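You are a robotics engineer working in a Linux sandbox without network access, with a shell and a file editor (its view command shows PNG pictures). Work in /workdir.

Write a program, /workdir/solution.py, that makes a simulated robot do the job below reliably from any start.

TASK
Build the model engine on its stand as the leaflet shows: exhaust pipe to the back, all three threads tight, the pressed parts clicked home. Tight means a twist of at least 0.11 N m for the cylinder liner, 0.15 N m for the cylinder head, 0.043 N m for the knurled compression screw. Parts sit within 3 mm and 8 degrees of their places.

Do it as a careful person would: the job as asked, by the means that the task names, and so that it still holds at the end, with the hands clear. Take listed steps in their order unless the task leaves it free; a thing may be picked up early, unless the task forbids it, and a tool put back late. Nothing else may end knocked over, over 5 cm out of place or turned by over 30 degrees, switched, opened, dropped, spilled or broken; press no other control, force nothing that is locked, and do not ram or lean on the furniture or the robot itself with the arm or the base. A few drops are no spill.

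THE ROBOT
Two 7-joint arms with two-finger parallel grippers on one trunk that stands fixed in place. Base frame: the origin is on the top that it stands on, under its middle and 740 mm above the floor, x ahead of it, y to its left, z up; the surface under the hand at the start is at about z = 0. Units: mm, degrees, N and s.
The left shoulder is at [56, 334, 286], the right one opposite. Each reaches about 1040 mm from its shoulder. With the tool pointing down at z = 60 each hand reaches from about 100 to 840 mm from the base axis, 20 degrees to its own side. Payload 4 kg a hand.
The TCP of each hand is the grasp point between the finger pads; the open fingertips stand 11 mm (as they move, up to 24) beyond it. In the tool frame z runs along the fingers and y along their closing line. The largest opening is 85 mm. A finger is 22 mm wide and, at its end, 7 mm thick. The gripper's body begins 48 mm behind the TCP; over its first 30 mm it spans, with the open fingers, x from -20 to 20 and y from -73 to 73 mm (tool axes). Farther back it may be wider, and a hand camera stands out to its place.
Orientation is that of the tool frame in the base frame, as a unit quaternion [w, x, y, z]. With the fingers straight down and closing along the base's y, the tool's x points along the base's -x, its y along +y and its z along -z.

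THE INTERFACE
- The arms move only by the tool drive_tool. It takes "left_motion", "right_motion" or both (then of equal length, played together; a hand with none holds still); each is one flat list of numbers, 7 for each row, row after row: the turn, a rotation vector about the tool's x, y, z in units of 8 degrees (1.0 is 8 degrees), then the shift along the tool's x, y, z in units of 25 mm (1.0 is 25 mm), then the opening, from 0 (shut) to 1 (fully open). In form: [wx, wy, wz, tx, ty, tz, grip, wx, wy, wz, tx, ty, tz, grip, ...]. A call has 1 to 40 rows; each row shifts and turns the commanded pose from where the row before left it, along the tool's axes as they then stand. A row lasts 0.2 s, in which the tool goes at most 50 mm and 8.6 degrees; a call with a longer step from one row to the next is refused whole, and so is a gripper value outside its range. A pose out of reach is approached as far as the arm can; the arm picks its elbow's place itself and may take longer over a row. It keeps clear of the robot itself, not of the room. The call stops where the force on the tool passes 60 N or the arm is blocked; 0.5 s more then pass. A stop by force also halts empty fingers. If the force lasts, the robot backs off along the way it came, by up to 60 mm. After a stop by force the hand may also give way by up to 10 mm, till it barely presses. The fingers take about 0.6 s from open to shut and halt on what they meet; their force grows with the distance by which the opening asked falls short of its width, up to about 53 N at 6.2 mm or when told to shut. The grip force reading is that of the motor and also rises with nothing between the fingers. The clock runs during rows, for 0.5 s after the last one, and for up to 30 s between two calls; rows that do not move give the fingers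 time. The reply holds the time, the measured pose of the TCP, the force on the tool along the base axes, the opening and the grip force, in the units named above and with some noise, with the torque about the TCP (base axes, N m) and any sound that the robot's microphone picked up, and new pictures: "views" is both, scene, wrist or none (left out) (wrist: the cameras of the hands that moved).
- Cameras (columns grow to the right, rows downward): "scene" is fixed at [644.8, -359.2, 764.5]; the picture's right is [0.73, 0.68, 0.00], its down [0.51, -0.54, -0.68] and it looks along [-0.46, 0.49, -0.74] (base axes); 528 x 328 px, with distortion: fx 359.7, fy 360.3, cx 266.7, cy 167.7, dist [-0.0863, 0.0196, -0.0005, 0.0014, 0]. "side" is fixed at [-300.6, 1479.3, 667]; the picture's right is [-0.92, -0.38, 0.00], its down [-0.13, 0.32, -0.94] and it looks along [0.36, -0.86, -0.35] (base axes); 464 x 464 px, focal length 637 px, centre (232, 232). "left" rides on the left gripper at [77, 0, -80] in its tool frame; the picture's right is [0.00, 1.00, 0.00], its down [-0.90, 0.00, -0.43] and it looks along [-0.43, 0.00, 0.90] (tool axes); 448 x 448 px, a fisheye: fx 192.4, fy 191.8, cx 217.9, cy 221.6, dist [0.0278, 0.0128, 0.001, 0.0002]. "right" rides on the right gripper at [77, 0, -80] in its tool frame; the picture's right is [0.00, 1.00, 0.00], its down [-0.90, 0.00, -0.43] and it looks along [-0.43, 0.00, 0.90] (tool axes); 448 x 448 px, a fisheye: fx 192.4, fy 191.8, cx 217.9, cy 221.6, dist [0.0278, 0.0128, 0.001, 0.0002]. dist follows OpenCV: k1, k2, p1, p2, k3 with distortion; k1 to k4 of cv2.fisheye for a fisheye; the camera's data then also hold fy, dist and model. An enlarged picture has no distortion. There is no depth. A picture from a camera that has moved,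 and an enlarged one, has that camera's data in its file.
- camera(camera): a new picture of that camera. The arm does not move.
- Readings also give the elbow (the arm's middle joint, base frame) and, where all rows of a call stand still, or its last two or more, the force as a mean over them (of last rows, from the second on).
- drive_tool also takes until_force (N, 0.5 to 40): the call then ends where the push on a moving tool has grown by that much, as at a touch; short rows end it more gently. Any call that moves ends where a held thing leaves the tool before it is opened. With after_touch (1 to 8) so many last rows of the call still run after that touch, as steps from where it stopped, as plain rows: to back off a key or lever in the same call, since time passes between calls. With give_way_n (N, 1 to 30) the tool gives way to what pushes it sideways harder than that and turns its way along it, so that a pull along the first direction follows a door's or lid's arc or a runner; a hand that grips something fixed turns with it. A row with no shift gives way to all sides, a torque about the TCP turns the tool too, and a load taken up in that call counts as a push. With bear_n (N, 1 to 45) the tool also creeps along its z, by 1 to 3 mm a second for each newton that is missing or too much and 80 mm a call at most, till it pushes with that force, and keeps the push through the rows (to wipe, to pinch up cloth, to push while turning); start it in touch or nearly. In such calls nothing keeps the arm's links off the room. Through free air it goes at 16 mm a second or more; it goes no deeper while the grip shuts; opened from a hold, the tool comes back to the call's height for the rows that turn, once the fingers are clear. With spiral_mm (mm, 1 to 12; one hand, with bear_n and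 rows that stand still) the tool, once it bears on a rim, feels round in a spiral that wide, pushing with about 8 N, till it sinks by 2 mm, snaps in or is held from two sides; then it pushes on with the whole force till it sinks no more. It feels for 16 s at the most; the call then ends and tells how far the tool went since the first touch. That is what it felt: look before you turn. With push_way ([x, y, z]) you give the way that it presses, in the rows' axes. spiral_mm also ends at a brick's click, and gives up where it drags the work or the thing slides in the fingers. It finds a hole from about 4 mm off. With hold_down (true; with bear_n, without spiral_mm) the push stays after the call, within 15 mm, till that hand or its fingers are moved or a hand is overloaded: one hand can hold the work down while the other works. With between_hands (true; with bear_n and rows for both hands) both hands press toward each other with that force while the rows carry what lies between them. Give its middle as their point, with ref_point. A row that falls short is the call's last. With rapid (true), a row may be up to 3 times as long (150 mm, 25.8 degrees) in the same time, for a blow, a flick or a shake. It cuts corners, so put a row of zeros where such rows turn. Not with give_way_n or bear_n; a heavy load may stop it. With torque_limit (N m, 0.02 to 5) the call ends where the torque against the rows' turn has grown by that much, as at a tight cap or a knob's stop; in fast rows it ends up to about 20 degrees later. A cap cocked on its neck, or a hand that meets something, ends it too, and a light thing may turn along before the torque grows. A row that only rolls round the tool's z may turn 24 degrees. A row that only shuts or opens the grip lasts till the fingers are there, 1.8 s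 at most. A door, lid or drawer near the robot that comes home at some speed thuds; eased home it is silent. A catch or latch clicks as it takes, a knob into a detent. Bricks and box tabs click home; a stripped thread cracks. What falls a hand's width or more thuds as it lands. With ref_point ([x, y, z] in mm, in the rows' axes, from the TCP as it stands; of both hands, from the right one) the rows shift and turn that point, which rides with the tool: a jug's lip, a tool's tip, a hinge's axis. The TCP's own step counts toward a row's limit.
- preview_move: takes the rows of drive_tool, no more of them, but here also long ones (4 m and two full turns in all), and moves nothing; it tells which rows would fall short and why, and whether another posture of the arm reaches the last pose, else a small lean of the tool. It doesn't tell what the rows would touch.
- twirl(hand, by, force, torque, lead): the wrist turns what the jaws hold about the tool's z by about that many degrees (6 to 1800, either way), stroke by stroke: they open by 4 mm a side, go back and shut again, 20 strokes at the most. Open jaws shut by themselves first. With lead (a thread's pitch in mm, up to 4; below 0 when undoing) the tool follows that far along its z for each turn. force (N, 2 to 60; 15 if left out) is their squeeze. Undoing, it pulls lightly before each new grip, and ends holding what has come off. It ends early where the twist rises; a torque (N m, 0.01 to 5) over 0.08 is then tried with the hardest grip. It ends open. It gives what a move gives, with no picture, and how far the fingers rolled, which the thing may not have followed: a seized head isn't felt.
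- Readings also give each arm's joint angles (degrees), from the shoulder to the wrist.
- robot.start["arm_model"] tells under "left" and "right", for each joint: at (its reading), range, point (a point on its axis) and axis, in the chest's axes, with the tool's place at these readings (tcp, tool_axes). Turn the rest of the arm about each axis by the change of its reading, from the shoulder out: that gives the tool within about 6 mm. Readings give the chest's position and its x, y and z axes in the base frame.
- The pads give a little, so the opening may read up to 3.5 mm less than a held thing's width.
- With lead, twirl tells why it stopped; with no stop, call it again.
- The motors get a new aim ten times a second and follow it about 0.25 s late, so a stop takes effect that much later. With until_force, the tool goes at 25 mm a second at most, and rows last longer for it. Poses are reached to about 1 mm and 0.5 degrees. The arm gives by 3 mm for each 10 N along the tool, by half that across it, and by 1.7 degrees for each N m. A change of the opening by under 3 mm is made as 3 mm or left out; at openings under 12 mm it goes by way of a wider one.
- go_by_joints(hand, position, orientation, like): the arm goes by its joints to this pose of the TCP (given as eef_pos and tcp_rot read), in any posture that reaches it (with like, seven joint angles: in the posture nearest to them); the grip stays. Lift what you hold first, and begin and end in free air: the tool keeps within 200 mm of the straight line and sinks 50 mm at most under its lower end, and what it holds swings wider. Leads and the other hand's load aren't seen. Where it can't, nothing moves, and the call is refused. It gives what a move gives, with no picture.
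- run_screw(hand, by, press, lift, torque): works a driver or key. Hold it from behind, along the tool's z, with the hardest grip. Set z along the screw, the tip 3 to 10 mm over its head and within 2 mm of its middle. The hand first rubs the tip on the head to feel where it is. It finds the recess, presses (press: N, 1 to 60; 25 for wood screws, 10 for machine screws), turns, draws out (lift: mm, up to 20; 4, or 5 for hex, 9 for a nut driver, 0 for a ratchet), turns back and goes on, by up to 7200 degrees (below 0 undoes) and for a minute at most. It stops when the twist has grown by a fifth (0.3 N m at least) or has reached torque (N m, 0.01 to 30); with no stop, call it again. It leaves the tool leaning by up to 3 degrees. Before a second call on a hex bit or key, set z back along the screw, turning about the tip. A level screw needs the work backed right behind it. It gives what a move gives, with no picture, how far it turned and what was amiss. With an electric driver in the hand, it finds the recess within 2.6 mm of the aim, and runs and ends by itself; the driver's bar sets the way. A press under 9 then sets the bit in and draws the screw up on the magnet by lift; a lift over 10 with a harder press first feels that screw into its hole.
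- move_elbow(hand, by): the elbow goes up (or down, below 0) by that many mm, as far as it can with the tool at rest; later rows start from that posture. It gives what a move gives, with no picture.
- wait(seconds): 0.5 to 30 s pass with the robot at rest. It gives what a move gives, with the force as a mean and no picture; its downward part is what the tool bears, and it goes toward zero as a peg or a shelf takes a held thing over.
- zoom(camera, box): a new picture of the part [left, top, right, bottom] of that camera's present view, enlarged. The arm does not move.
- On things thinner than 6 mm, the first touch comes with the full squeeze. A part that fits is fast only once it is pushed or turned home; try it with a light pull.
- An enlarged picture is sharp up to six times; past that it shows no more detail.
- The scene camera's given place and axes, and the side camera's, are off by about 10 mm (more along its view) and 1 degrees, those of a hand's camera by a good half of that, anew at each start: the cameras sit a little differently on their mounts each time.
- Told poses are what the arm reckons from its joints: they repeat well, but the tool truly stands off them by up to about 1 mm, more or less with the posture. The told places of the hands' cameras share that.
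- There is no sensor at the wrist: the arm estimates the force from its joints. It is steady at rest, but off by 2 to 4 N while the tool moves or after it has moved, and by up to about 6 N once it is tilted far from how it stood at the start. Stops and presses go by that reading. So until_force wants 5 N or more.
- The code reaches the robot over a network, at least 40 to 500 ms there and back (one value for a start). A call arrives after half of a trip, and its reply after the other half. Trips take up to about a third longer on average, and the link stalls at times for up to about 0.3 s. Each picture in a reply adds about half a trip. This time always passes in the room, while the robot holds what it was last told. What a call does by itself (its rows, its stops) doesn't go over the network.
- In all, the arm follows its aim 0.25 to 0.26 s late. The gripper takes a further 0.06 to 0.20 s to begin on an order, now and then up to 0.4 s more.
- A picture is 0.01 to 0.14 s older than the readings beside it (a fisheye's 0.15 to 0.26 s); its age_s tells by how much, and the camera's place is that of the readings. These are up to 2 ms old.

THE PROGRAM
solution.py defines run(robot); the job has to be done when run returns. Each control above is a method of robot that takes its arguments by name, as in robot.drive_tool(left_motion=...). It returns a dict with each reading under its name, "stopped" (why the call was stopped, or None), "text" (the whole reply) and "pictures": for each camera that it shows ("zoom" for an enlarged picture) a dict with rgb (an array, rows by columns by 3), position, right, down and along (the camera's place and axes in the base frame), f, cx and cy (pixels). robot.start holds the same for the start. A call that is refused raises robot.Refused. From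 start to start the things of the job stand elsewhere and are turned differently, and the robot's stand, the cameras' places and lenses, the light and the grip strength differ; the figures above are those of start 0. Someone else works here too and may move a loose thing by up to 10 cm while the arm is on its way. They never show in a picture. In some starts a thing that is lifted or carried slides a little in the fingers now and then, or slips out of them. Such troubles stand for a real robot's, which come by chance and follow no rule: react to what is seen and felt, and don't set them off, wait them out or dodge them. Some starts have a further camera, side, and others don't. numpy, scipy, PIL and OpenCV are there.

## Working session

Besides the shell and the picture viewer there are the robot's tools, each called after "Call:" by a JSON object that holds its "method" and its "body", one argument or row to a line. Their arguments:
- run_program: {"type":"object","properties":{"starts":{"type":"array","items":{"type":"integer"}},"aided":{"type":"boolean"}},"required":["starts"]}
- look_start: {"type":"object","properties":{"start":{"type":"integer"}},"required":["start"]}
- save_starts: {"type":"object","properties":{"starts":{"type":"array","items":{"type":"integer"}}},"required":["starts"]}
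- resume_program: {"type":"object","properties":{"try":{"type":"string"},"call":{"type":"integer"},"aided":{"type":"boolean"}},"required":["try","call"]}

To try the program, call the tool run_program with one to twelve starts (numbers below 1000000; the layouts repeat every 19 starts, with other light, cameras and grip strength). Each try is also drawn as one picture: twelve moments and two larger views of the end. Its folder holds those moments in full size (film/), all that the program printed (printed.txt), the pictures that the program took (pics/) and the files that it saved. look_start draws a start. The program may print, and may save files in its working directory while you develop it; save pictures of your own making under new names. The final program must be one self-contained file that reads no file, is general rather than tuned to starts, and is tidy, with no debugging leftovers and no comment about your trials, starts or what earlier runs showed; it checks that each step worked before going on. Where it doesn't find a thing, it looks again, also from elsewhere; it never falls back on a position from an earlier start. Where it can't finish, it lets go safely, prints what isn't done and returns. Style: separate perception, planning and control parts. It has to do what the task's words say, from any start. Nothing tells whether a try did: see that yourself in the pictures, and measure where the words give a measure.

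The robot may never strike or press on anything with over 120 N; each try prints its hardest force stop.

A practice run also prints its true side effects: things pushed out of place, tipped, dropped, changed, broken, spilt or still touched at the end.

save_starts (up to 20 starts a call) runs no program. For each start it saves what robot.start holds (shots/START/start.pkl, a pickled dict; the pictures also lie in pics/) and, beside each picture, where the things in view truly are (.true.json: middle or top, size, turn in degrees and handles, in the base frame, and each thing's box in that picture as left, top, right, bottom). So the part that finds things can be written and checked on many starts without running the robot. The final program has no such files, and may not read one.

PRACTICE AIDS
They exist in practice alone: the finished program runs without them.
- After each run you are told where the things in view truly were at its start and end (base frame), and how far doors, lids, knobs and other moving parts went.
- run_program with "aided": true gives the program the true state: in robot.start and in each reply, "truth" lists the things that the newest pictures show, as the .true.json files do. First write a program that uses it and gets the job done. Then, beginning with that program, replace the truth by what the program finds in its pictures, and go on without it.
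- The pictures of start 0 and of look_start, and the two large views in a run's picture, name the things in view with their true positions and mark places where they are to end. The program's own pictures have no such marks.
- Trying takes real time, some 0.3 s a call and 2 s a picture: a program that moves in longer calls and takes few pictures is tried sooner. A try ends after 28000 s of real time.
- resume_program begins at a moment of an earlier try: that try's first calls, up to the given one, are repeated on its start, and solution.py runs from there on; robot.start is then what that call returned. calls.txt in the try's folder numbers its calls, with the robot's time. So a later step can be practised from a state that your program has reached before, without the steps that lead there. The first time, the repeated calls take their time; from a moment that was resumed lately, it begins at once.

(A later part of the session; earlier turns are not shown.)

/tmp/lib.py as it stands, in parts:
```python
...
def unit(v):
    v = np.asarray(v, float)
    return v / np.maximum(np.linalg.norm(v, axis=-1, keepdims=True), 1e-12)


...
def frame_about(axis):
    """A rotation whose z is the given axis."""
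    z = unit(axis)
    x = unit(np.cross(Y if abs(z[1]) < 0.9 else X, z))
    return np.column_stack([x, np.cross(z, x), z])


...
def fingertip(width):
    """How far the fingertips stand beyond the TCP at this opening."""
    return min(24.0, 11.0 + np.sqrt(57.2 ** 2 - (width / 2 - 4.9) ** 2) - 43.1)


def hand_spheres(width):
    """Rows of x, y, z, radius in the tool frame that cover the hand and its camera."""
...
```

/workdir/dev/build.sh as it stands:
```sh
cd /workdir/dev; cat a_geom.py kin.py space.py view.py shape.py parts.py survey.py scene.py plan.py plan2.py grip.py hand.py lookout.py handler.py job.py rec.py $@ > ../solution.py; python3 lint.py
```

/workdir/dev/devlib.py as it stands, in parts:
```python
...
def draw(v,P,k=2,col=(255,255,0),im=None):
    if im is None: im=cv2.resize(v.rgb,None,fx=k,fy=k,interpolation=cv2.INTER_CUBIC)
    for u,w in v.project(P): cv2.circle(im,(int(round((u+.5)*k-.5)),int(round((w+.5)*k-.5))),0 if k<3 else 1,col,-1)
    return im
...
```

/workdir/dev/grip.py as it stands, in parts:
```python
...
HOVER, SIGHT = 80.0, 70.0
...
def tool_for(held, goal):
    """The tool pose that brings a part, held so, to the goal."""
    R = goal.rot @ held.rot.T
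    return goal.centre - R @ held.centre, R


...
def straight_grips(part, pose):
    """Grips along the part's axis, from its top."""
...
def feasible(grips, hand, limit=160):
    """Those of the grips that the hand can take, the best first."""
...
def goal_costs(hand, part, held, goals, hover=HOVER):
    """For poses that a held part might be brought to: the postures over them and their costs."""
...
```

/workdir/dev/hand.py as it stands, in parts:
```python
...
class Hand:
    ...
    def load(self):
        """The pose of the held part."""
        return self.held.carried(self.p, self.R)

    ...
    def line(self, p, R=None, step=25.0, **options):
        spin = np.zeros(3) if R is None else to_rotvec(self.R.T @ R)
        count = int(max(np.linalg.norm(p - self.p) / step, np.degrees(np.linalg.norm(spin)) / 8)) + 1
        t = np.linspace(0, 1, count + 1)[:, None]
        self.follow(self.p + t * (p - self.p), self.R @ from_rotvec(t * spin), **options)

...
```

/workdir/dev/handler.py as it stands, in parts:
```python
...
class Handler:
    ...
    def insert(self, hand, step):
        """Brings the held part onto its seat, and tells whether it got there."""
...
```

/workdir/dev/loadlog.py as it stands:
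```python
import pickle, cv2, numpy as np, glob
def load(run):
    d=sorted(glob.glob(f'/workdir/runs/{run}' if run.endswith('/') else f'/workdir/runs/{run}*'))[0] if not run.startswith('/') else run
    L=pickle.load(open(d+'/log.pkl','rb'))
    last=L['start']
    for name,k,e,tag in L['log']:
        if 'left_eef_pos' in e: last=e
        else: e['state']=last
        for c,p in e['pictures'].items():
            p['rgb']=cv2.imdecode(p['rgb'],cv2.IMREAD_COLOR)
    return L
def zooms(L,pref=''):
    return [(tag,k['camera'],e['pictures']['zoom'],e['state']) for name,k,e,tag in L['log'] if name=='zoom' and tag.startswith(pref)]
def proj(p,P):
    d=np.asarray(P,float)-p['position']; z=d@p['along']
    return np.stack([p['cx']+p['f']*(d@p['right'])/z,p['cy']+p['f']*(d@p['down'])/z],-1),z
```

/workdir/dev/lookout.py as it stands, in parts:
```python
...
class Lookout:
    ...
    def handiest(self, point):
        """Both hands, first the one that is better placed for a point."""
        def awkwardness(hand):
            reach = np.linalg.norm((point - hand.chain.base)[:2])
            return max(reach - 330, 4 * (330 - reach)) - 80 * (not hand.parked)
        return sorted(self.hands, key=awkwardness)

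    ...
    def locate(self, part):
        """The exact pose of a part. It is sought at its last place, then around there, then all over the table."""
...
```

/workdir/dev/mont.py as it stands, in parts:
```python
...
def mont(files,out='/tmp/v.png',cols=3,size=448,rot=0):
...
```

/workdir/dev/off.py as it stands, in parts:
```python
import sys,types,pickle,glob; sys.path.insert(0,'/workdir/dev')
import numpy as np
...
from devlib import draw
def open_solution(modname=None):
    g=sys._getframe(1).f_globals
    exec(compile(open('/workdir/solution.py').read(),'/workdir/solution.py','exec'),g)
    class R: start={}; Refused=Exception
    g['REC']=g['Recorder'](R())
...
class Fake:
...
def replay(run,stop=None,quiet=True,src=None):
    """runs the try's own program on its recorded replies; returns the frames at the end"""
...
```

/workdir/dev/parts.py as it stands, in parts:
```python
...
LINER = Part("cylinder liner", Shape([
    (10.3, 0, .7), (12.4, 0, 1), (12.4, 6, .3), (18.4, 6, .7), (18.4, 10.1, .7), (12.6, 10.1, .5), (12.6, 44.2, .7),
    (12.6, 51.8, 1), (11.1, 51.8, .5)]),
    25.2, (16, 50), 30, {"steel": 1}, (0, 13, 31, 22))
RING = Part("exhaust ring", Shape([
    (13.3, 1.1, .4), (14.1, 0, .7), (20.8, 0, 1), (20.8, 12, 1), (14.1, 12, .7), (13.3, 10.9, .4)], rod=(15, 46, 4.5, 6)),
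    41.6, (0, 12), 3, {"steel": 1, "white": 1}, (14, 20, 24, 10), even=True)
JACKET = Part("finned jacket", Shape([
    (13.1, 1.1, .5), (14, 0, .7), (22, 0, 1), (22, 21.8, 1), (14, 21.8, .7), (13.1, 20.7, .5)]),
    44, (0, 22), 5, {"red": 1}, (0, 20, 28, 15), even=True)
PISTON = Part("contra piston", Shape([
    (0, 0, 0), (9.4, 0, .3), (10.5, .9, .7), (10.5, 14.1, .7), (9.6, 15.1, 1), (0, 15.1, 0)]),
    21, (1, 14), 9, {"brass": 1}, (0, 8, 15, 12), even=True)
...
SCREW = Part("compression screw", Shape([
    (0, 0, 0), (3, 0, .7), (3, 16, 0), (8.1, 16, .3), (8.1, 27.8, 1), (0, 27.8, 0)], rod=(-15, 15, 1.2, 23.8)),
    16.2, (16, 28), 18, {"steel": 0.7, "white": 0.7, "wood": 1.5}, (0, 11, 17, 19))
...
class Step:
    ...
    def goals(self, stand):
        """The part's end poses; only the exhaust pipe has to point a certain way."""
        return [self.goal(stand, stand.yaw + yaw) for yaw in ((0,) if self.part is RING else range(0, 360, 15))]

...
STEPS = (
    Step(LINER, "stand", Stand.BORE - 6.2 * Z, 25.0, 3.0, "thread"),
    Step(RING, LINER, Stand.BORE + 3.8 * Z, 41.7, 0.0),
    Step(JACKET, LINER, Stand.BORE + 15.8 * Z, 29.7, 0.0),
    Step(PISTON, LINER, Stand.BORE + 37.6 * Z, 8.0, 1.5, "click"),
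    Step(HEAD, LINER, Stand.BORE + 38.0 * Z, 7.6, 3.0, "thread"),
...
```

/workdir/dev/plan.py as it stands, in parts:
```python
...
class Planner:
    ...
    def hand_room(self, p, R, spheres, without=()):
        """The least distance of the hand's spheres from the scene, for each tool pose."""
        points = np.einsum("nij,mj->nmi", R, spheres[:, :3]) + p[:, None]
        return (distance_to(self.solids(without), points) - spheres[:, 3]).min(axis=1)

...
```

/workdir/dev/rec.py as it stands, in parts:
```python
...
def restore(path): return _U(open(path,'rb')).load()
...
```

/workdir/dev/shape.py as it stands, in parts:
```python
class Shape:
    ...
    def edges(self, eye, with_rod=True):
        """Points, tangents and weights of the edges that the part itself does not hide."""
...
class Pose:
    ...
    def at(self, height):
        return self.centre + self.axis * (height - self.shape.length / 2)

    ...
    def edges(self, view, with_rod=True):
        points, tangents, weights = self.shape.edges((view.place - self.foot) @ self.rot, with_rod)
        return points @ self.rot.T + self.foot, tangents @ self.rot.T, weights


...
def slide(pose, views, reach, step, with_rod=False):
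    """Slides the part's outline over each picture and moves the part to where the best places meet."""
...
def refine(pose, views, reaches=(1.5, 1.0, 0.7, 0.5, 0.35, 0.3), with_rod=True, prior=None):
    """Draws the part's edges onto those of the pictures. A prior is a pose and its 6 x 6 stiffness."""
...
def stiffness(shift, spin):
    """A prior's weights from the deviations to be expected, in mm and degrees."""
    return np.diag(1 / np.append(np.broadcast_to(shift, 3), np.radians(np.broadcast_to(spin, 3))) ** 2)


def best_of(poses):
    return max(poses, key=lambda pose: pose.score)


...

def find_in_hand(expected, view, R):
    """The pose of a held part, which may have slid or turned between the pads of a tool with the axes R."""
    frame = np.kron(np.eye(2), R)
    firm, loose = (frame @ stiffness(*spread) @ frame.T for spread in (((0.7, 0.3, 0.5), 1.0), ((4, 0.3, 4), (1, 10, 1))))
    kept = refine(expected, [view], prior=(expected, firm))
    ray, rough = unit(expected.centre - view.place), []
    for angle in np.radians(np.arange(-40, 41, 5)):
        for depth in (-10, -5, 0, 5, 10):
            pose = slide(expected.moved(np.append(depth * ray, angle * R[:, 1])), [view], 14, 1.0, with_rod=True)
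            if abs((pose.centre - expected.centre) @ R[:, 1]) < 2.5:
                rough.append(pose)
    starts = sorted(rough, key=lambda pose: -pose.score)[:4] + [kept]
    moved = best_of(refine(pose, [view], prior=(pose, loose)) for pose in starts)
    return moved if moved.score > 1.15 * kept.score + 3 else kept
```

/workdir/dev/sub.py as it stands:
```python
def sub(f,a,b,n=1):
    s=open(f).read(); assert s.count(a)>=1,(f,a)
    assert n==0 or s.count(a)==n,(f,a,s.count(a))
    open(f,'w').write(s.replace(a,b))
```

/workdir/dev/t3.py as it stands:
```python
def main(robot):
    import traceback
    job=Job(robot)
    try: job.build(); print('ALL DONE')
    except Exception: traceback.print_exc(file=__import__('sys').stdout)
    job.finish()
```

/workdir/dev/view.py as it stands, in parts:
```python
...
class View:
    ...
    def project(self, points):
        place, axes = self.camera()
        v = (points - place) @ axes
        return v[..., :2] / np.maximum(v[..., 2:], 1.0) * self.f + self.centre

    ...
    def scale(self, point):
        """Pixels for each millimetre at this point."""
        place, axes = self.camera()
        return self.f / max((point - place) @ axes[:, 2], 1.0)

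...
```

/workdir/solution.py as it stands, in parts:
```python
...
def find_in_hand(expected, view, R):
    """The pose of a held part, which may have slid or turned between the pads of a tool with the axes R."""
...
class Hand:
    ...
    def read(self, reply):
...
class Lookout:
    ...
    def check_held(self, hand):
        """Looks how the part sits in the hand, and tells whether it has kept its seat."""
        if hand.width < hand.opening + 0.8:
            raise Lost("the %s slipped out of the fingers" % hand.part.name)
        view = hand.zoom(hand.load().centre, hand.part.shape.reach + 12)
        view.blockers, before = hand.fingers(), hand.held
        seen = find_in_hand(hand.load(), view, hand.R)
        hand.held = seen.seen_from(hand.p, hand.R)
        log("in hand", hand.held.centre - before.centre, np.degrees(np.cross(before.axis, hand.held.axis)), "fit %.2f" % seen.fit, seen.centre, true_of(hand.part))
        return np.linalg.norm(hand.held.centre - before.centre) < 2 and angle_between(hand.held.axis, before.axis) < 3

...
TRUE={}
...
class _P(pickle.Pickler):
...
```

```bash
cd /workdir/dev; cat > /tmp/prof.py <<'E'
import sys; sys.path.insert(0,'/workdir/dev')
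from off import *
import cProfile,pstats,time,resource
pr=cProfile.Profile(); t=time.time(); pr.enable()
fr=replay('027_start104',stop=312)
pr.disable(); print(time.time()-t, resource.getrusage(0).ru_maxrss/1e3)
s=pstats.Stats(pr); s.sort_stats('cumulative')
import io
b=io.StringIO(); s.stream=b; s.print_stats(45); print('\n'.join(l[:150] for l in b.getvalue().split('\n') if 'solution' in l or 'ncalls' in l))
E
python3 /tmp/prof.py; nproc; free -m
```

```text
End() ['replay', 'main', 'build', 'install', 'seat', 'locate', 'measure', 'views_around', 'view_from', 'travel', 'go', 'g']
122.80694031715393 583.232
   ncalls  tottime  percall  cumtime  percall filename:lineno(function)
        1    0.000    0.000  121.894  121.894 /workdir/solution.py:2270(main)
        1    0.001    0.001  121.893  121.893 /workdir/solution.py:2136(build)
        5    0.003    0.001  101.362   20.272 /workdir/solution.py:2147(install)
        8    0.001    0.000   81.123   10.140 /workdir/solution.py:2159(seat)
    14339    1.637    0.000   70.016    0.005 /workdir/solution.py:226(distance_to)
    12447    1.968    0.000   66.619    0.005 /workdir/solution.py:315(trace)
        8    0.006    0.001   63.190    7.899 /workdir/solution.py:1818(locate)
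        9    0.001    0.000   62.726    6.970 /workdir/solution.py:1843(measure)
        8    0.014    0.002   58.923    7.365 /workdir/solution.py:594(search)
     3313    0.442    0.000   52.440    0.016 /workdir/solution.py:516(slide)
   130776    7.203    0.000   30.975    0.000 /workdir/solution.py:197(distance)
   365829   17.620    0.000   29.470    0.000 /workdir/solution.py:212(distance)
       34    0.000    0.000   28.558    0.840 /workdir/solution.py:575(best_of)
      200    0.108    0.001   20.863    0.104 /workdir/solution.py:546(refine)
        1    0.007    0.007   20.470   20.470 /workdir/solution.py:1763(survey)
        4    0.000    0.000   19.725    4.931 /workdir/solution.py:2187(check)
      802    0.046    0.000   17.886    0.022 /workdir/solution.py:533(rate)
        7    0.000    0.000   14.265    2.038 /workdir/solution.py:1903(inspect)
        5    0.000    0.000   14.147    2.829 /workdir/solution.py:588(find_rod)
      605    0.005    0.000   13.569    0.022 /workdir/solution.py:590(<genexpr>)
       88    0.001    0.000   13.501    0.153 /workdir/solution.py:604(<genexpr>)
        2    0.004    0.002   13.210    6.605 /workdir/solution.py:1781(map_table)
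     9943    2.537    0.000   11.934    0.001 /workdir/solution.py:335(support)
       24    0.001    0.000    7.910    0.330 /workdir/solution.py:579(track)
        2    0.067    0.034    7.887    3.944 /workdir/solution.py:1034(find_parts)
    12226    0.189    0.000    7.709    0.001 /workdir/solution.py:497(edges)
       21    0.018    0.001    7.472    0.356 /workdir/solution.py:1007(match)
       13    0.001    0.000    7.463    0.574 /workdir/solution.py:1877(check_held)
       98    0.014    0.000    7.459    0.076 /workdir/solution.py:1396(reachable)
    12226    1.662    0.000    7.396    0.001 /workdir/solution.py:434(edges)
       13    0.015    0.001    7.355    0.566 /workdir/solution.py:619(find_in_hand)
      934    0.059    0.000    7.141    0.008 /workdir/solution.py:1166(hand_room)
      198    0.829    0.004    6.374    0.032 /workdir/solution.py:292(edge_distance)
       49    0.003    0.000    6.010    0.123 /workdir/solution.py:1744(view_from)
        7    0.000    0.000    5.480    0.783 /workdir/solution.py:1930(take)
        4    0.000    0.000    5.459    1.365 /workdir/solution.py:1888(review)
2
               total        used        free      shared  buff/cache   available
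Mem:            3984         339        3431          13         441        3645
Swap:              0           0           0
```

```bash
cd /workdir/dev; cat > /tmp/d1.py <<'E'
import sys; sys.path.insert(0,'/workdir/dev')
from off import *
open_solution()
job=restore('/workdir/runs/027_start104/cp_piston.pkl')
L=load('027_start104')
fake=Fake(L); fake.i=240; REC.robot=fake
step=STEPS[3]
pose=job.lookout.locate(PISTON)
print(pose.centre,pose.rot,pose.tilt)
hands=job.lookout.handiest(pose.centre)
g=straight_grips(PISTON,pose); print(len(g))
for h in hands:
    f=feasible(g,h); print(h.name,len(f))
    for grip in f[:2]:
        print(grip.held.centre,grip.held.axis,goal_costs(h,PISTON,grip.held,step.goals(job.scene.stand),step.entry+SIGHT)[1])
        p,R=tool_for(grip.held,step.goals(job.scene.stand)[0])
        for w in (21,30): print(h.planner.hand_room(p[None],R[None],hand_spheres(w),(PISTON,)))
print(job.scene.poses[LINER].centre,job.scene.poses[JACKET].centre,job.scene.poses[LINER].tilt,job.scene.stand.centre)
E
python3 /tmp/d1.py
```

```text
[7] measured contra piston left 3 [371.1  279.51  22.54] tilt 0.0 fit 0.85 true [370.0, 280.0, 23.0] t0 y-90.0
[371.1  279.51  22.54] [[ 1. -0. -0.]
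 [ 0.  1.  0.]
 [ 0. -0.  1.]] 5.2338483278453835e-05
24
left 24
[ 0.   -0.   25.45] [-0.  0. -1.] [2.02 1.65 1.54 1.45 1.36 1.29 1.23 1.2  1.19 1.19 1.2  1.23 1.26 1.31 1.37 1.44 1.52 1.61 1.71 1.83 1.95 2.09 2.48 2.82]
[1.]
[2.76]
[ 0.   -0.   25.45] [-0.  0. -1.] [2.82 2.02 1.65 1.54 1.45 1.36 1.29 1.23 1.2  1.19 1.19 1.2  1.23 1.26 1.31 1.37 1.44 1.52 1.61 1.71 1.83 1.95 2.09 2.48]
[1.]
[2.76]
right 24
[-0.    0.   25.45] [ 0. -0. -1.] [1.22 1.16 1.14 1.14 1.14 1.16 1.19 1.23 1.28 1.35 1.42 1.51 1.6  1.71 1.83 1.96 2.11 2.44 2.07 1.7  1.56 1.46 1.37 1.29]
[1.]
[2.76]
[ 0.   -0.   25.45] [-0.  0. -1.] [1.6  1.71 1.83 1.96 2.11 2.44 2.07 1.7  1.56 1.46 1.37 1.29 1.22 1.16 1.14 1.14 1.14 1.16 1.19 1.23 1.28 1.35 1.42 1.51]
[1.]
[2.76]
[275.25  13.73 103.1 ] [275.25  13.73 110.1 ] 0.0 [275.27   3.43  15.  ]
```

```bash
cd /workdir/dev; cp ../solution.py /tmp/sol027.py; cat > /tmp/col.py <<'E'
import sys; sys.path.insert(0,'/workdir/dev')
from off import *
run=sys.argv[1]
src=open('/tmp/sol027.py').read()
src=src.replace("        seen = find_in_hand(hand.load(), view, hand.R)\n","        seen = find_in_hand(hand.load(), view, hand.R); view._gradient=view._edge_distance=None; view._support={}; v=copy.copy(view); v.hand=type('H',(),{})(); v.hand=hand.mount; COL.append((len(REC.log),hand.part,hand.load(),v,hand.p,hand.R,[dict(t) for n,t in TRUE.items() if hand.part.name in n][0]))\n")
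COL=[]
fr=replay(run,src=src)
_P(open('/tmp/inhand_%s.pkl'%run,'wb'),protocol=1).dump(COL); print(len(COL))
E
python3 /tmp/col.py 027_start104 & python3 /tmp/col.py 027_start100; wait; cat devlib.py | head -60; cat mont.py
```

```text
36
30
import sys,time; sys.path.insert(0,'/workdir/dev')
from loadlog import *; from mont import mont
def lib(*names):
    g=sys._getframe(1).f_globals
    exec(compile(''.join(open('/workdir/dev/'+n+'.py').read() for n in names),'lib','exec'),g)
    open('/tmp/lib.py','w').write(''.join(open('/workdir/dev/'+n+'.py').read() for n in names))
np.set_printoptions(precision=2,suppress=True,linewidth=170)
class FH:
    def __init__(s,name): s.name=name; s.mount=(np.zeros(3),np.eye(3))
    def in_sight(s): return []
def views_of(L,pref,hands,View,from_quat):
    out=[]
    for tag,h,p,e in zooms(L,pref):
        H=hands[h]; H.p=np.array(e[h+'_eef_pos']); H.R=from_quat(e[h+'_tcp_rot']); H.width=e[h+'_width']
        out.append(View(p,H))
    return out
def draw(v,P,k=2,col=(255,255,0),im=None):
    if im is None: im=cv2.resize(v.rgb,None,fx=k,fy=k,interpolation=cv2.INTER_CUBIC)
    for u,w in v.project(P): cv2.circle(im,(int(round((u+.5)*k-.5)),int(round((w+.5)*k-.5))),0 if k<3 else 1,col,-1)
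    return im
RUNS=['008_start0','009_start1/','009_start2','009_start5','009_start7','009_start8','009_start9','009_start12','009_start14','009_start15','008_start16','009_start18']

import pickle
from scipy.spatial.transform import Rotation as _R
def hands_of(r):
    M=pickle.load(open('/workdir/dev/mounts_cam.pkl','rb')); H={h:FH(h) for h in('left','right')}
    for h in H: H[h].mount=(M[r,h][:3],_R.from_rotvec(M[r,h][3:]).as_matrix())
    return H
import sys
from PIL import Image, ImageDraw
def mont(files,out='/tmp/v.png',cols=3,size=448,rot=0):
    n=len(files);rows=(n+cols-1)//cols
    im=Image.new('RGB',(cols*size,rows*size))
    for i,f in enumerate(files):
        a=Image.open(f).convert('RGB') if isinstance(f,str) else Image.fromarray(f)
        if rot: a=a.rotate(rot)
        k=size/max(a.size); a=a.resize((int(a.size[0]*k),int(a.size[1]*k)),Image.LANCZOS)
        if isinstance(f,str): ImageDraw.Draw(a).text((3,3),f.split('/')[-1],fill=(255,255,0))
        im.paste(a,((i%cols)*size,(i//cols)*size))
    im.save(out)
if __name__=='__main__':
    mont(sys.argv[3:],cols=int(sys.argv[1]),size=int(sys.argv[2]))
```

```bash
cd /workdir/dev; python3 - <<'E'
from sub import sub
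s=open('shape.py').read()
i=s.index('def find_in_hand')
s=s[:i]+'''def find_in_hand(expected, view, pads, closing):
    """The pose of a held part. It may have slid down between the pads, or turned about their closing line."""
    frame = np.kron(np.eye(2), frame_about(closing))
    firm = frame @ stiffness((0.6, 0.6, 0.3), 1.0) @ frame.T
    arm = expected.axis * ((expected.centre - pads) @ expected.axis)
    sink = np.append(4 * unit(np.cross(closing, np.cross(closing, Z))), np.zeros(3))
    swing = np.radians(8) * np.append(np.cross(closing, arm), closing)
    loose = np.linalg.inv(np.linalg.inv(firm) + np.outer(sink, sink) + np.outer(swing, swing))
    kept = refine(expected, [view], prior=(expected, firm))
    rough = [slide(expected.moved(a * sink + b * swing), [view], 4, 1.0, with_rod=True)
             for a in range(-1, 5) for b in np.arange(-5, 5.1, 0.5)]
    starts = sorted(rough, key=lambda pose: -pose.score)[:4] + [kept]
    moved = best_of(refine(pose, [view], prior=(expected, loose)) for pose in starts)
    ends = [view.project(np.array([pose.foot, pose.at(pose.shape.length)])) for pose in (kept, moved)]
    apart = np.linalg.norm(ends[0] - ends[1], axis=1).max() / view.scale(kept.centre)
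    return moved if apart > 1.0 and moved.score > 1.15 * kept.score + 3 else kept
'''
open('shape.py','w').write(s)
sub('lookout.py','find_in_hand(hand.load(), view, hand.R)','find_in_hand(hand.load(), view, hand.p + hand.R[:, 2] * (fingertip(hand.width) - 8), hand.R[:, 1])')
E
sh build.sh t3.py; cat > /tmp/d2.py <<'E'
import sys; sys.path.insert(0,'/workdir/dev')
from off import *
open_solution()
ims=[]
for run in ('027_start104','027_start100'):
  for n,part,exp,v,p,R,t in restore('/tmp/inhand_%s.pkl'%run):
    H=type('H',(),{})(); H.mount=v.hand; v.hand=H
    pads=p+R[:,2]*(fingertip(part.width)-8)
    t0=time.time(); a=find_in_hand(exp,v,pads,R[:,1]); dt=time.time()-t0
    b=find_in_hand(exp.moved(np.array([0,0,4.,0,0,0])),v,pads,R[:,1])
    arm=exp.axis*((exp.centre-pads)@exp.axis); th=np.radians(-10)
    c=find_in_hand(exp.moved(th*np.append(np.cross(R[:,1],arm),R[:,1])),v,pads,R[:,1])
    f=lambda q:'%s %4.1f'%(np.round((q.centre-exp.centre)@R,1),np.degrees(np.cross(exp.axis,q.axis))@R[:,1])
    print(n,part.name[-6:],f(a),'%.2f'%a.fit,'| slid',f(b),'| turned',f(c),'| true',np.round((t['centre']-exp.centre)@R) if part is not RING else '',round(dt,1))
    if part is SCREW and len(ims)<3: ims.append(draw(v,a.edges(v)[0],2))
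    v._gradient=v._edge_distance=None; v._support={}
mont(ims,size=600)
E
python3 /tmp/d2.py
```

```text
unknown attrs ['Pickler', 'Unpickler', '__module__', 'drive_tool', 'go_by_joints', 'print_exc', 'stdout']
unused ['restore', 'run', 'time'] ['persistent_id', 'persistent_load']Traceback (most recent call last):
  File "/tmp/d2.py", line 6, in <module>
    for n,part,exp,v,p,R,t in restore('/tmp/inhand_%s.pkl'%run):
                              ~~~~~~~^^^^^^^^^^^^^^^^^^^^^^^^^^
  File "/workdir/solution.py", line 2265, in restore
    def restore(path): return _U(open(path,'rb')).load()
                                 ~~~~^^^^^^^^^^^
FileNotFoundError: [Errno 2] No such file or directory: '/tmp/inhand_027_start104.pkl'
```

View /tmp/v.png

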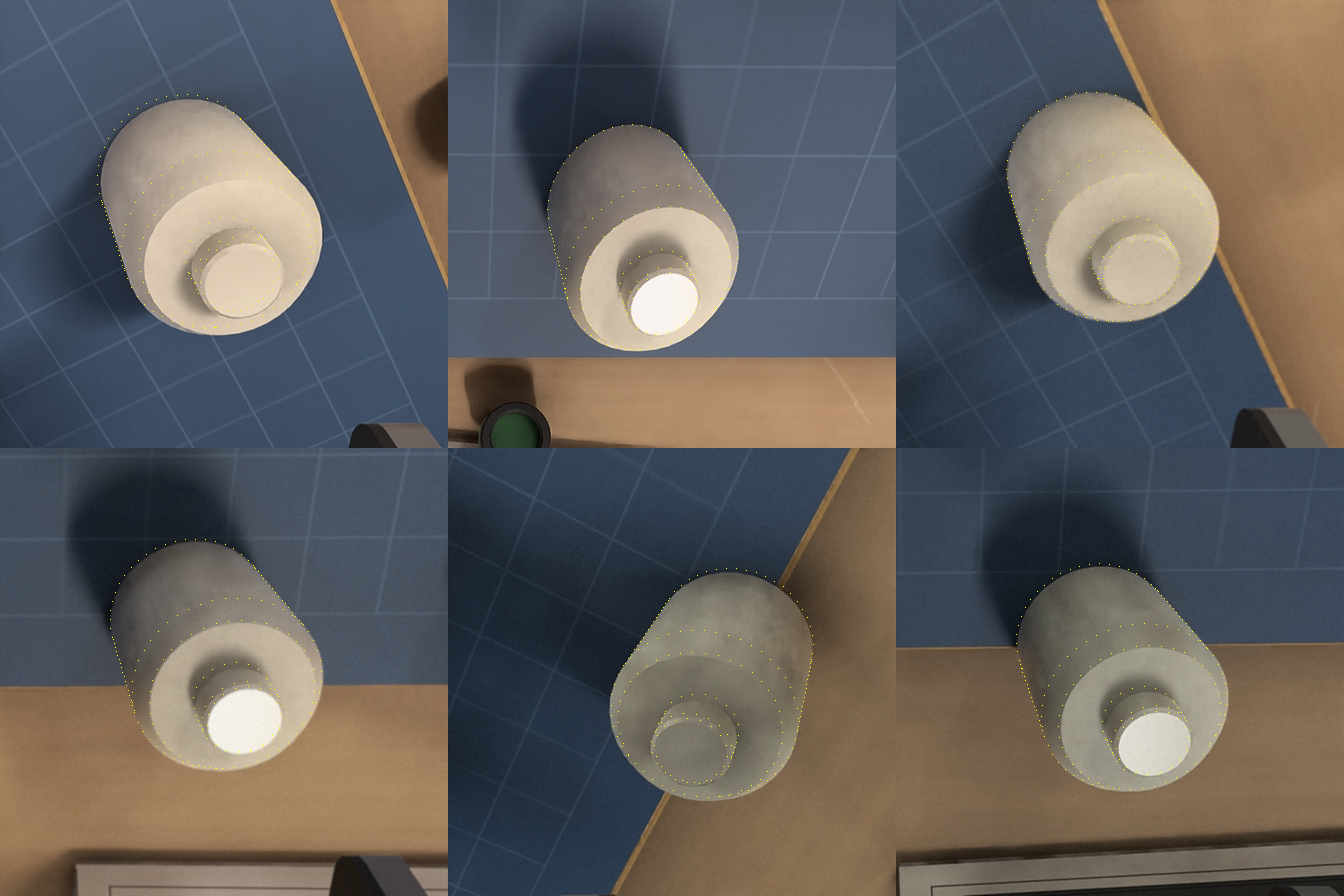

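```bash
cd /tmp; ls -la inhand*; i=0; for f in $(ls -S inhand*function* | tr ' ' '?'); do :; done; python3 - <<'E'
import glob,os
fs=sorted(glob.glob('/tmp/inhand_<*'),key=os.path.getsize)
for f,n in zip(fs,('027_start104','027_start100')): os.rename(f,'/tmp/inhand_%s.pkl'%n)
E
sed -i 's/^for run in/for rn in/; s/%run)/%rn)/' /tmp/d2.py; python3 /tmp/d2.py
```

```text
-rw-r--r-- 1 agent agent 20437871 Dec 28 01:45 inhand_<function run at 0x7f2f8f9a5440>.pkl
-rw-r--r-- 1 agent agent 26051949 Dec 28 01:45 inhand_<function run at 0x7f70db1e1260>.pkl
74  liner [-0.3  0.1 -0.1] -0.1 0.75 | slid [-0.3  0.6 -0.1]  0.1 | turned [-0.3  0.1 -0.2] -0.7 | true [-0.  1.  1.] 0.7
110  liner [ 0.3 -0.3  0. ]  0.2 0.53 | slid [ 2.8 -0.1 -2.5] -0.0 | turned [ 0.7 -0.4  0.3] 16.7 | true [-1.  3.  0.] 0.8
118  liner [0.1 0.1 0.2] -0.1 0.68 | slid [0.1 0.1 0.2] -0.1 | turned [0.1 0.1 0.1] -0.7 | true [ 1.  2. -0.] 0.7
139  liner [-0.1 -0.1 -0.4]  0.5 0.65 | slid [ 0.3 -0.2 -0.8]  0.7 | turned [ 0.3 -0.2 -0.7]  0.7 | true [-1. -0. -0.] 0.7
141  liner [ 0.3 -0.2 -0. ]  0.2 0.59 | slid [ 0.4 -0.2 -0.1]  0.3 | turned [ 0.4 -0.2 -0. ]  0.3 | true [-1.  0.  0.] 0.7
185 t ring [-0.1 -0.  -0.3] -0.3 0.55 | slid [ 1.1  0.  -3.1] -0.1 | turned [-0.8 -0.1  0.1] -9.9 | true  0.6
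187 t ring [-0.2 -0.  -0.3] -0.3 0.57 | slid [ 1.1  0.  -3. ] -0.1 | turned [-0.1 -0.  -0.6] -0.1 | true  0.6
222 jacket [ 0.1  0.2 -0.3] -0.0 0.79 | slid [ 0.3  0.2 -0.5]  0.1 | turned [ 0.2  0.2 -0.5] -0.0 | true [ 1. -1.  1.] 0.7
224 jacket [ 0.1  0.  -0.2]  0.0 0.87 | slid [ 0.2  0.  -0.3]  0.1 | turned [ 0.2  0.  -0.3]  0.0 | true [-1. -1.  1.] 0.7
259 piston [-0.1  0.2 -0.3] -0.2 0.87 | slid [ 1.5  0.  -2.7] -0.3 | turned [ 0.   0.2 -0.6] -1.0 | true [ 1. -1. -1.] 0.6
262 piston [-0.1 -0.  -0.3] -0.2 0.86 | slid [ 1.4 -0.1 -2.8] -0.4 | turned [-0.1 -0.1 -0.4] -0.8 | true [-0. -1. -1.] 0.7
282 piston [ 0.   0.2 -0.2] -0.2 0.89 | slid [ 1.6  0.1 -2.6] -0.3 | turned [-0.   0.2 -0.2] -0.7 | true [ 1. -1.  1.] 0.6
284 piston [ 0.   0.1 -0. ] -0.0 0.90 | slid [ 1.6  0.  -2.6] -0.4 | turned [-0.   0.1 -0. ] -0.4 | true [-1. -1.  1.] 0.6
329 r head [ 0.7  0.2 -0.1] -0.7 0.53 | slid [ 0.8  0.3 -0.2] -2.5 | turned [0.6 0.2 0.1] -2.7 | true [ 1. -1.  0.] 0.6
348 r head [0.5 0.1 0.2]  0.3 0.78 | slid [0.5 0.1 0.2]  0.4 | turned [0.5 0.1 0.3]  0.3 | true [1. 1. 2.] 0.6
350 r head [-0.  -0.  -0.2] -0.2 0.72 | slid [ 0.1 -0.  -0.3] -0.4 | turned [-0.  -0.  -0.2] -0.6 | true [-1.  0.  0.] 0.6
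399  screw [ 0.  -0.1 -0. ] -0.0 0.53 | slid [ 0.1 -0.1 -0.2] -0.4 | turned [-0.2 -0.1  0.1] -1.2 | true [ 0.  0. -0.] 0.7
401  screw [ 0. -0. -0.]  0.0 0.58 | slid [ 0.1 -0.  -0.1] -0.3 | turned [-0.2 -0.1  0.1] -0.8 | true [-1. -0.  0.] 0.6
403  screw [ 0.  -0.   0.1] -0.1 0.56 | slid [-0.2 -0.   0.1] -1.8 | turned [-0.7 -0.   0.4] -2.7 | true [-3.  0.  3.] 0.6
515 enturi [0.1 0.1 0. ]  0.0 0.78 | slid [0.1 0.1 0.1]  0.2 | turned [0.  0.1 0.1] -0.2 | true [-0. -1.  1.] 0.6
520 enturi [-0.  -0.2  0. ]  0.1 0.85 | slid [ 2.4 -0.2 -2.9]  0.3 | turned [-0.4 -0.2  0.3] -0.3 | true [-1. -2.  3.] 0.6
542 enturi [-0.2  0.1 -0.2]  0.1 0.73 | slid [ 1.1  0.  -3.1] -0.3 | turned [-0.1  0.1 -0.5] -0.5 | true [ 1. -1. -1.] 0.6
562 enturi [-0.2  0.2 -0.2]  0.1 0.74 | slid [ 0.1  0.2 -0.6] -0.1 | turned [-0.   0.2 -0.5] -0.3 | true [-1. -1.  0.] 0.6
565 enturi [-0.1  0.  -0.1]  0.1 0.85 | slid [ 0.1  0.  -0.3]  0.9 | turned [ 0.   0.  -0.2]  0.7 | true [-1.  0.  0.] 0.6
605 filter [-0.5  0.  -0.3] -0.2 0.64 | slid [-0.1 -0.1 -0.9] -1.0 | turned [-0.3  0.1 -0.7] -1.4 | true [-0.  1.  0.] 0.6
610 filter [-0.1 -0.   0.1] -0.2 0.65 | slid [-0.1 -0.  -0. ] -0.5 | turned [-0.2  0.1  0.1] -1.0 | true [-1.  0.  0.] 0.6
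666 l tank [-0.1 -0.2 -0.1]  0.1 0.68 | slid [-0.  -0.2 -0.2]  0.1 | turned [-0.1 -0.2 -0.2]  0.1 | true [-2.  1.  1.] 0.6
669 l tank [ 0.1 -0.1  0.1]  0.1 0.67 | slid [ 0.1 -0.1  0.2]  0.2 | turned [ 0.  -0.1  0.3]  0.2 | true [-2. -0.  2.] 0.7
711 nk cap [ 0.2 -0.3  0.1]  0.1 0.86 | slid [ 0.2 -0.3  0.2]  0.2 | turned [ 0.  -0.4  0.4] -0.1 | true [-1. -1.  1.] 0.8
713 nk cap [ 0.2 -0.2  0.2]  0.1 0.90 | slid [ 0.1 -0.2  0.3]  0.2 | turned [ 0.  -0.2  0.4] -0.0 | true [-2. -0.  1.] 0.7
78  liner [ 0.4 -0.1  0.4] -0.2 0.70 | slid [ 0.2 -0.1  0.6] -0.3 | turned [ 0.2 -0.1  0.8] -0.4 | true [-0. -0.  1.] 0.6
81  liner [ 0.1 -0.   0.1]  0.2 0.66 | slid [ 0.1 -0.   0. ]  0.2 | turned [ 0.  -0.   0.1]  0.2 | true [-1.  0.  1.] 0.6
109  liner [-0.2  0.1  0.1] -0.1 0.59 | slid [-0.2  0.1  0.1] -0.2 | turned [-0.2  0.1  0.1]  0.0 | true [-0. -0.  1.] 0.6
145  liner [0.3 0.2 0.7] -3.1 0.64 | slid [0.4 0.2 0.6] -3.1 | turned [0.4 0.2 0.6] -3.2 | true [-0. -1.  1.] 0.6
148  liner [ 0.1 -0.3  0.1]  0.2 0.49 | slid [ 0.1 -0.3  0.1]  0.4 | turned [ 0.2 -0.3 -0.1]  0.4 | true [-1. -0.  2.] 0.6
177  liner [-0.1  0.1  0.1] -0.0 0.60 | slid [-0.2  0.1  0.1] -0.2 | turned [-0.1  0.1  0. ] -0.1 | true [ 0.  0. -0.] 0.5
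182  liner [-0.  -0.   0.1] -0.3 0.71 | slid [ 2.8 -0.  -2.7]  0.3 | turned [-0.2 -0.   0.1] -0.5 | true [-1. -1.  1.] 0.6
208  liner [-0.2  0.1 -0. ]  0.5 0.61 | slid [ 0.2  0.1 -0.2]  1.4 | turned [ 0.1  0.1 -0.1]  1.2 | true [-1. -0.  1.] 0.6
210  liner [-0.1  0.   0.1]  0.2 0.65 | slid [-0.  0.  0.]  0.3 | turned [-0.1  0.   0.1]  0.3 | true [-1. -1.  1.] 0.6
259 t ring [0.1 0.1 0.1]  0.1 0.48 | slid [ 0.2  0.1 -0. ]  0.6 | turned [-0.   0.1  0.2]  0.4 | true  0.5
261 t ring [ 0.2 -0.2  0. ] -0.2 0.43 | slid [ 0.2 -0.2  0.2] -2.3 | turned [-0.1 -0.2  0.6] -2.8 | true  0.6
263 t ring [-0.   0.1  0.1] -0.0 0.49 | slid [-0.   0.1  0. ] -0.0 | turned [-0.3  0.1  0.8] -2.3 | true  0.5
294 jacket [ 0.6  0.  -0.1] -0.4 0.84 | slid [ 0.6  0.1 -0.2] -0.5 | turned [ 0.6  0.  -0.1] -0.6 | true [2. 1. 0.] 0.7
296 jacket [0.4 0.1 0. ]  0.1 0.82 | slid [ 1.6  0.1 -2.5] -0.4 | turned [0.4 0.1 0.1]  0.1 | true [-0. -1.  0.] 0.7
324 piston [0.1 0.  0.2] -0.1 0.88 | slid [ 1.7  0.1 -2.6] -0.6 | turned [-0.2  0.   0.6] -0.8 | true [ 0. -1.  1.] 0.6
326 piston [-0.1  0.1 -0. ]  0.0 0.84 | slid [ 1.5  0.2 -2.8] -0.4 | turned [-0.3  0.1  0.2] -0.6 | true [-0. -0.  1.] 0.6
372 r head [-0.6  0.1 -0.5] -0.4 0.70 | slid [ 0.5  0.1 -3.3]  0.0 | turned [-0.5  0.1 -0.9]  1.1 | true [ 0.  1. -0.] 0.6
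374 r head [-0.1  0.1 -0.2] -0.3 0.75 | slid [ 0.   0.1 -0.4] -0.3 | turned [-0.   0.1 -0.3] -0.5 | true [ 1. -0. -0.] 0.6
420  screw [-0.1  0.1 -0.1]  0.0 0.54 | slid [ 0.1  0.1 -0.4]  0.0 | turned [-0.4  0.1 -0. ] -1.2 | true [-0.  1. -0.] 0.5
422  screw [-0.   0.   0.1] -0.0 0.49 | slid [-0.   0.   0.1] -0.2 | turned [-0.5  0.   0.4] -1.6 | true [-2. -0.  2.] 0.5
424  screw [-0.  -0.2 -0.1]  0.0 0.51 | slid [ 0.3 -0.2 -0.4]  0.7 | turned [-0.  -0.2 -0.1] -0.2 | true [ 1. -1. -2.] 0.5
426  screw [0.1 0.2 0.1] -0.0 0.44 | slid [0.1 0.3 0.4]  0.0 | turned [-0.5  0.3  0.8] -1.8 | true [0. 1. 0.] 0.5
428  screw [ 0.  -0.1 -0. ] -0.1 0.45 | slid [ 0.1 -0.1 -0.1]  0.2 | turned [-0.4 -0.1 -0. ] -1.7 | true [-3.  0.  4.] 0.5
430  screw [-0.   0.1 -0.1]  0.0 0.52 | slid [ 0.5  0.1 -0.7]  1.6 | turned [-0.2  0.1 -0.1] -0.8 | true [ 3.  1. -4.] 0.6
524 enturi [0.1 0.1 0.2]  0.2 0.77 | slid [0.  0.1 0.5]  1.2 | turned [-0.1  0.1  0.6]  0.6 | true [ 0. -0. -0.] 0.6
527 enturi [ 0.1 -0.   0.2]  0.3 0.77 | slid [-0.  -0.   0.6] -0.9 | turned [-0.  -0.   0.6]  0.8 | true [-1. -0. -0.] 0.6
552 enturi [ 0.3 -0.1  0.4]  0.1 0.58 | slid [ 2.8 -0.1 -2.7]  0.2 | turned [-0.8 -0.1  2.3]  0.6 | true [ 0. -1.  0.] 0.6
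557 enturi [-0.2  0.  -0.2]  0.0 0.84 | slid [-0.2  0.  -0.2] -0.1 | turned [-1.2  0.   0.3] -10.0 | true [ 2.  1. -5.] 0.6
580 enturi [0.1 0.  0.1]  0.0 0.75 | slid [0.  0.  0.2]  0.4 | turned [-0.1  0.   0.3]  0.2 | true [ 0. -1.  0.] 0.6
585 enturi [0.  0.1 0.1] -0.0 0.68 | slid [0.  0.1 0. ] -0.3 | turned [-0.1  0.   0.2] -0.5 | true [-0.  0.  0.] 0.6
626 filter [-0.5  0.1 -0.1] -0.2 0.55 | slid [-0.3  0.1 -0.4] -0.7 | turned [-0.4  0.1 -0.3] -1.6 | true [-1.  0. -0.] 0.6
628 filter [-0.   0.1  0.1]  0.1 0.64 | slid [-0.   0.1  0.1]  0.2 | turned [-0.1  0.1  0.1] -0.1 | true [ 2. -1. -2.] 0.6
675 l tank [-0.3  0.1 -0.1]  0.0 0.61 | slid [-0.2  0.1 -0.3] -0.1 | turned [-0.3  0.1 -0.2] -0.2 | true [-0.  1.  1.] 0.7
678 l tank [ 0.3 -0.1  0.2]  0.2 0.63 | slid [ 0.2 -0.1  0.4]  0.4 | turned [ 0.1 -0.1  0.4]  0.4 | true [ 0. -1.  1.] 0.6
715 nk cap [-0.1 -0.   0.1]  0.1 0.90 | slid [-0.1 -0.   0.1]  0.4 | turned [-0.2 -0.   0.2]  0.0 | true [ 0. -1.  0.] 0.8
717 nk cap [-0.2  0.1 -0.1]  0.2 0.83 | slid [ 1.3  0.1 -3. ] -0.3 | turned [-0.2  0.1 -0.2]  0.2 | true [-0. -0.  0.] 0.8
```

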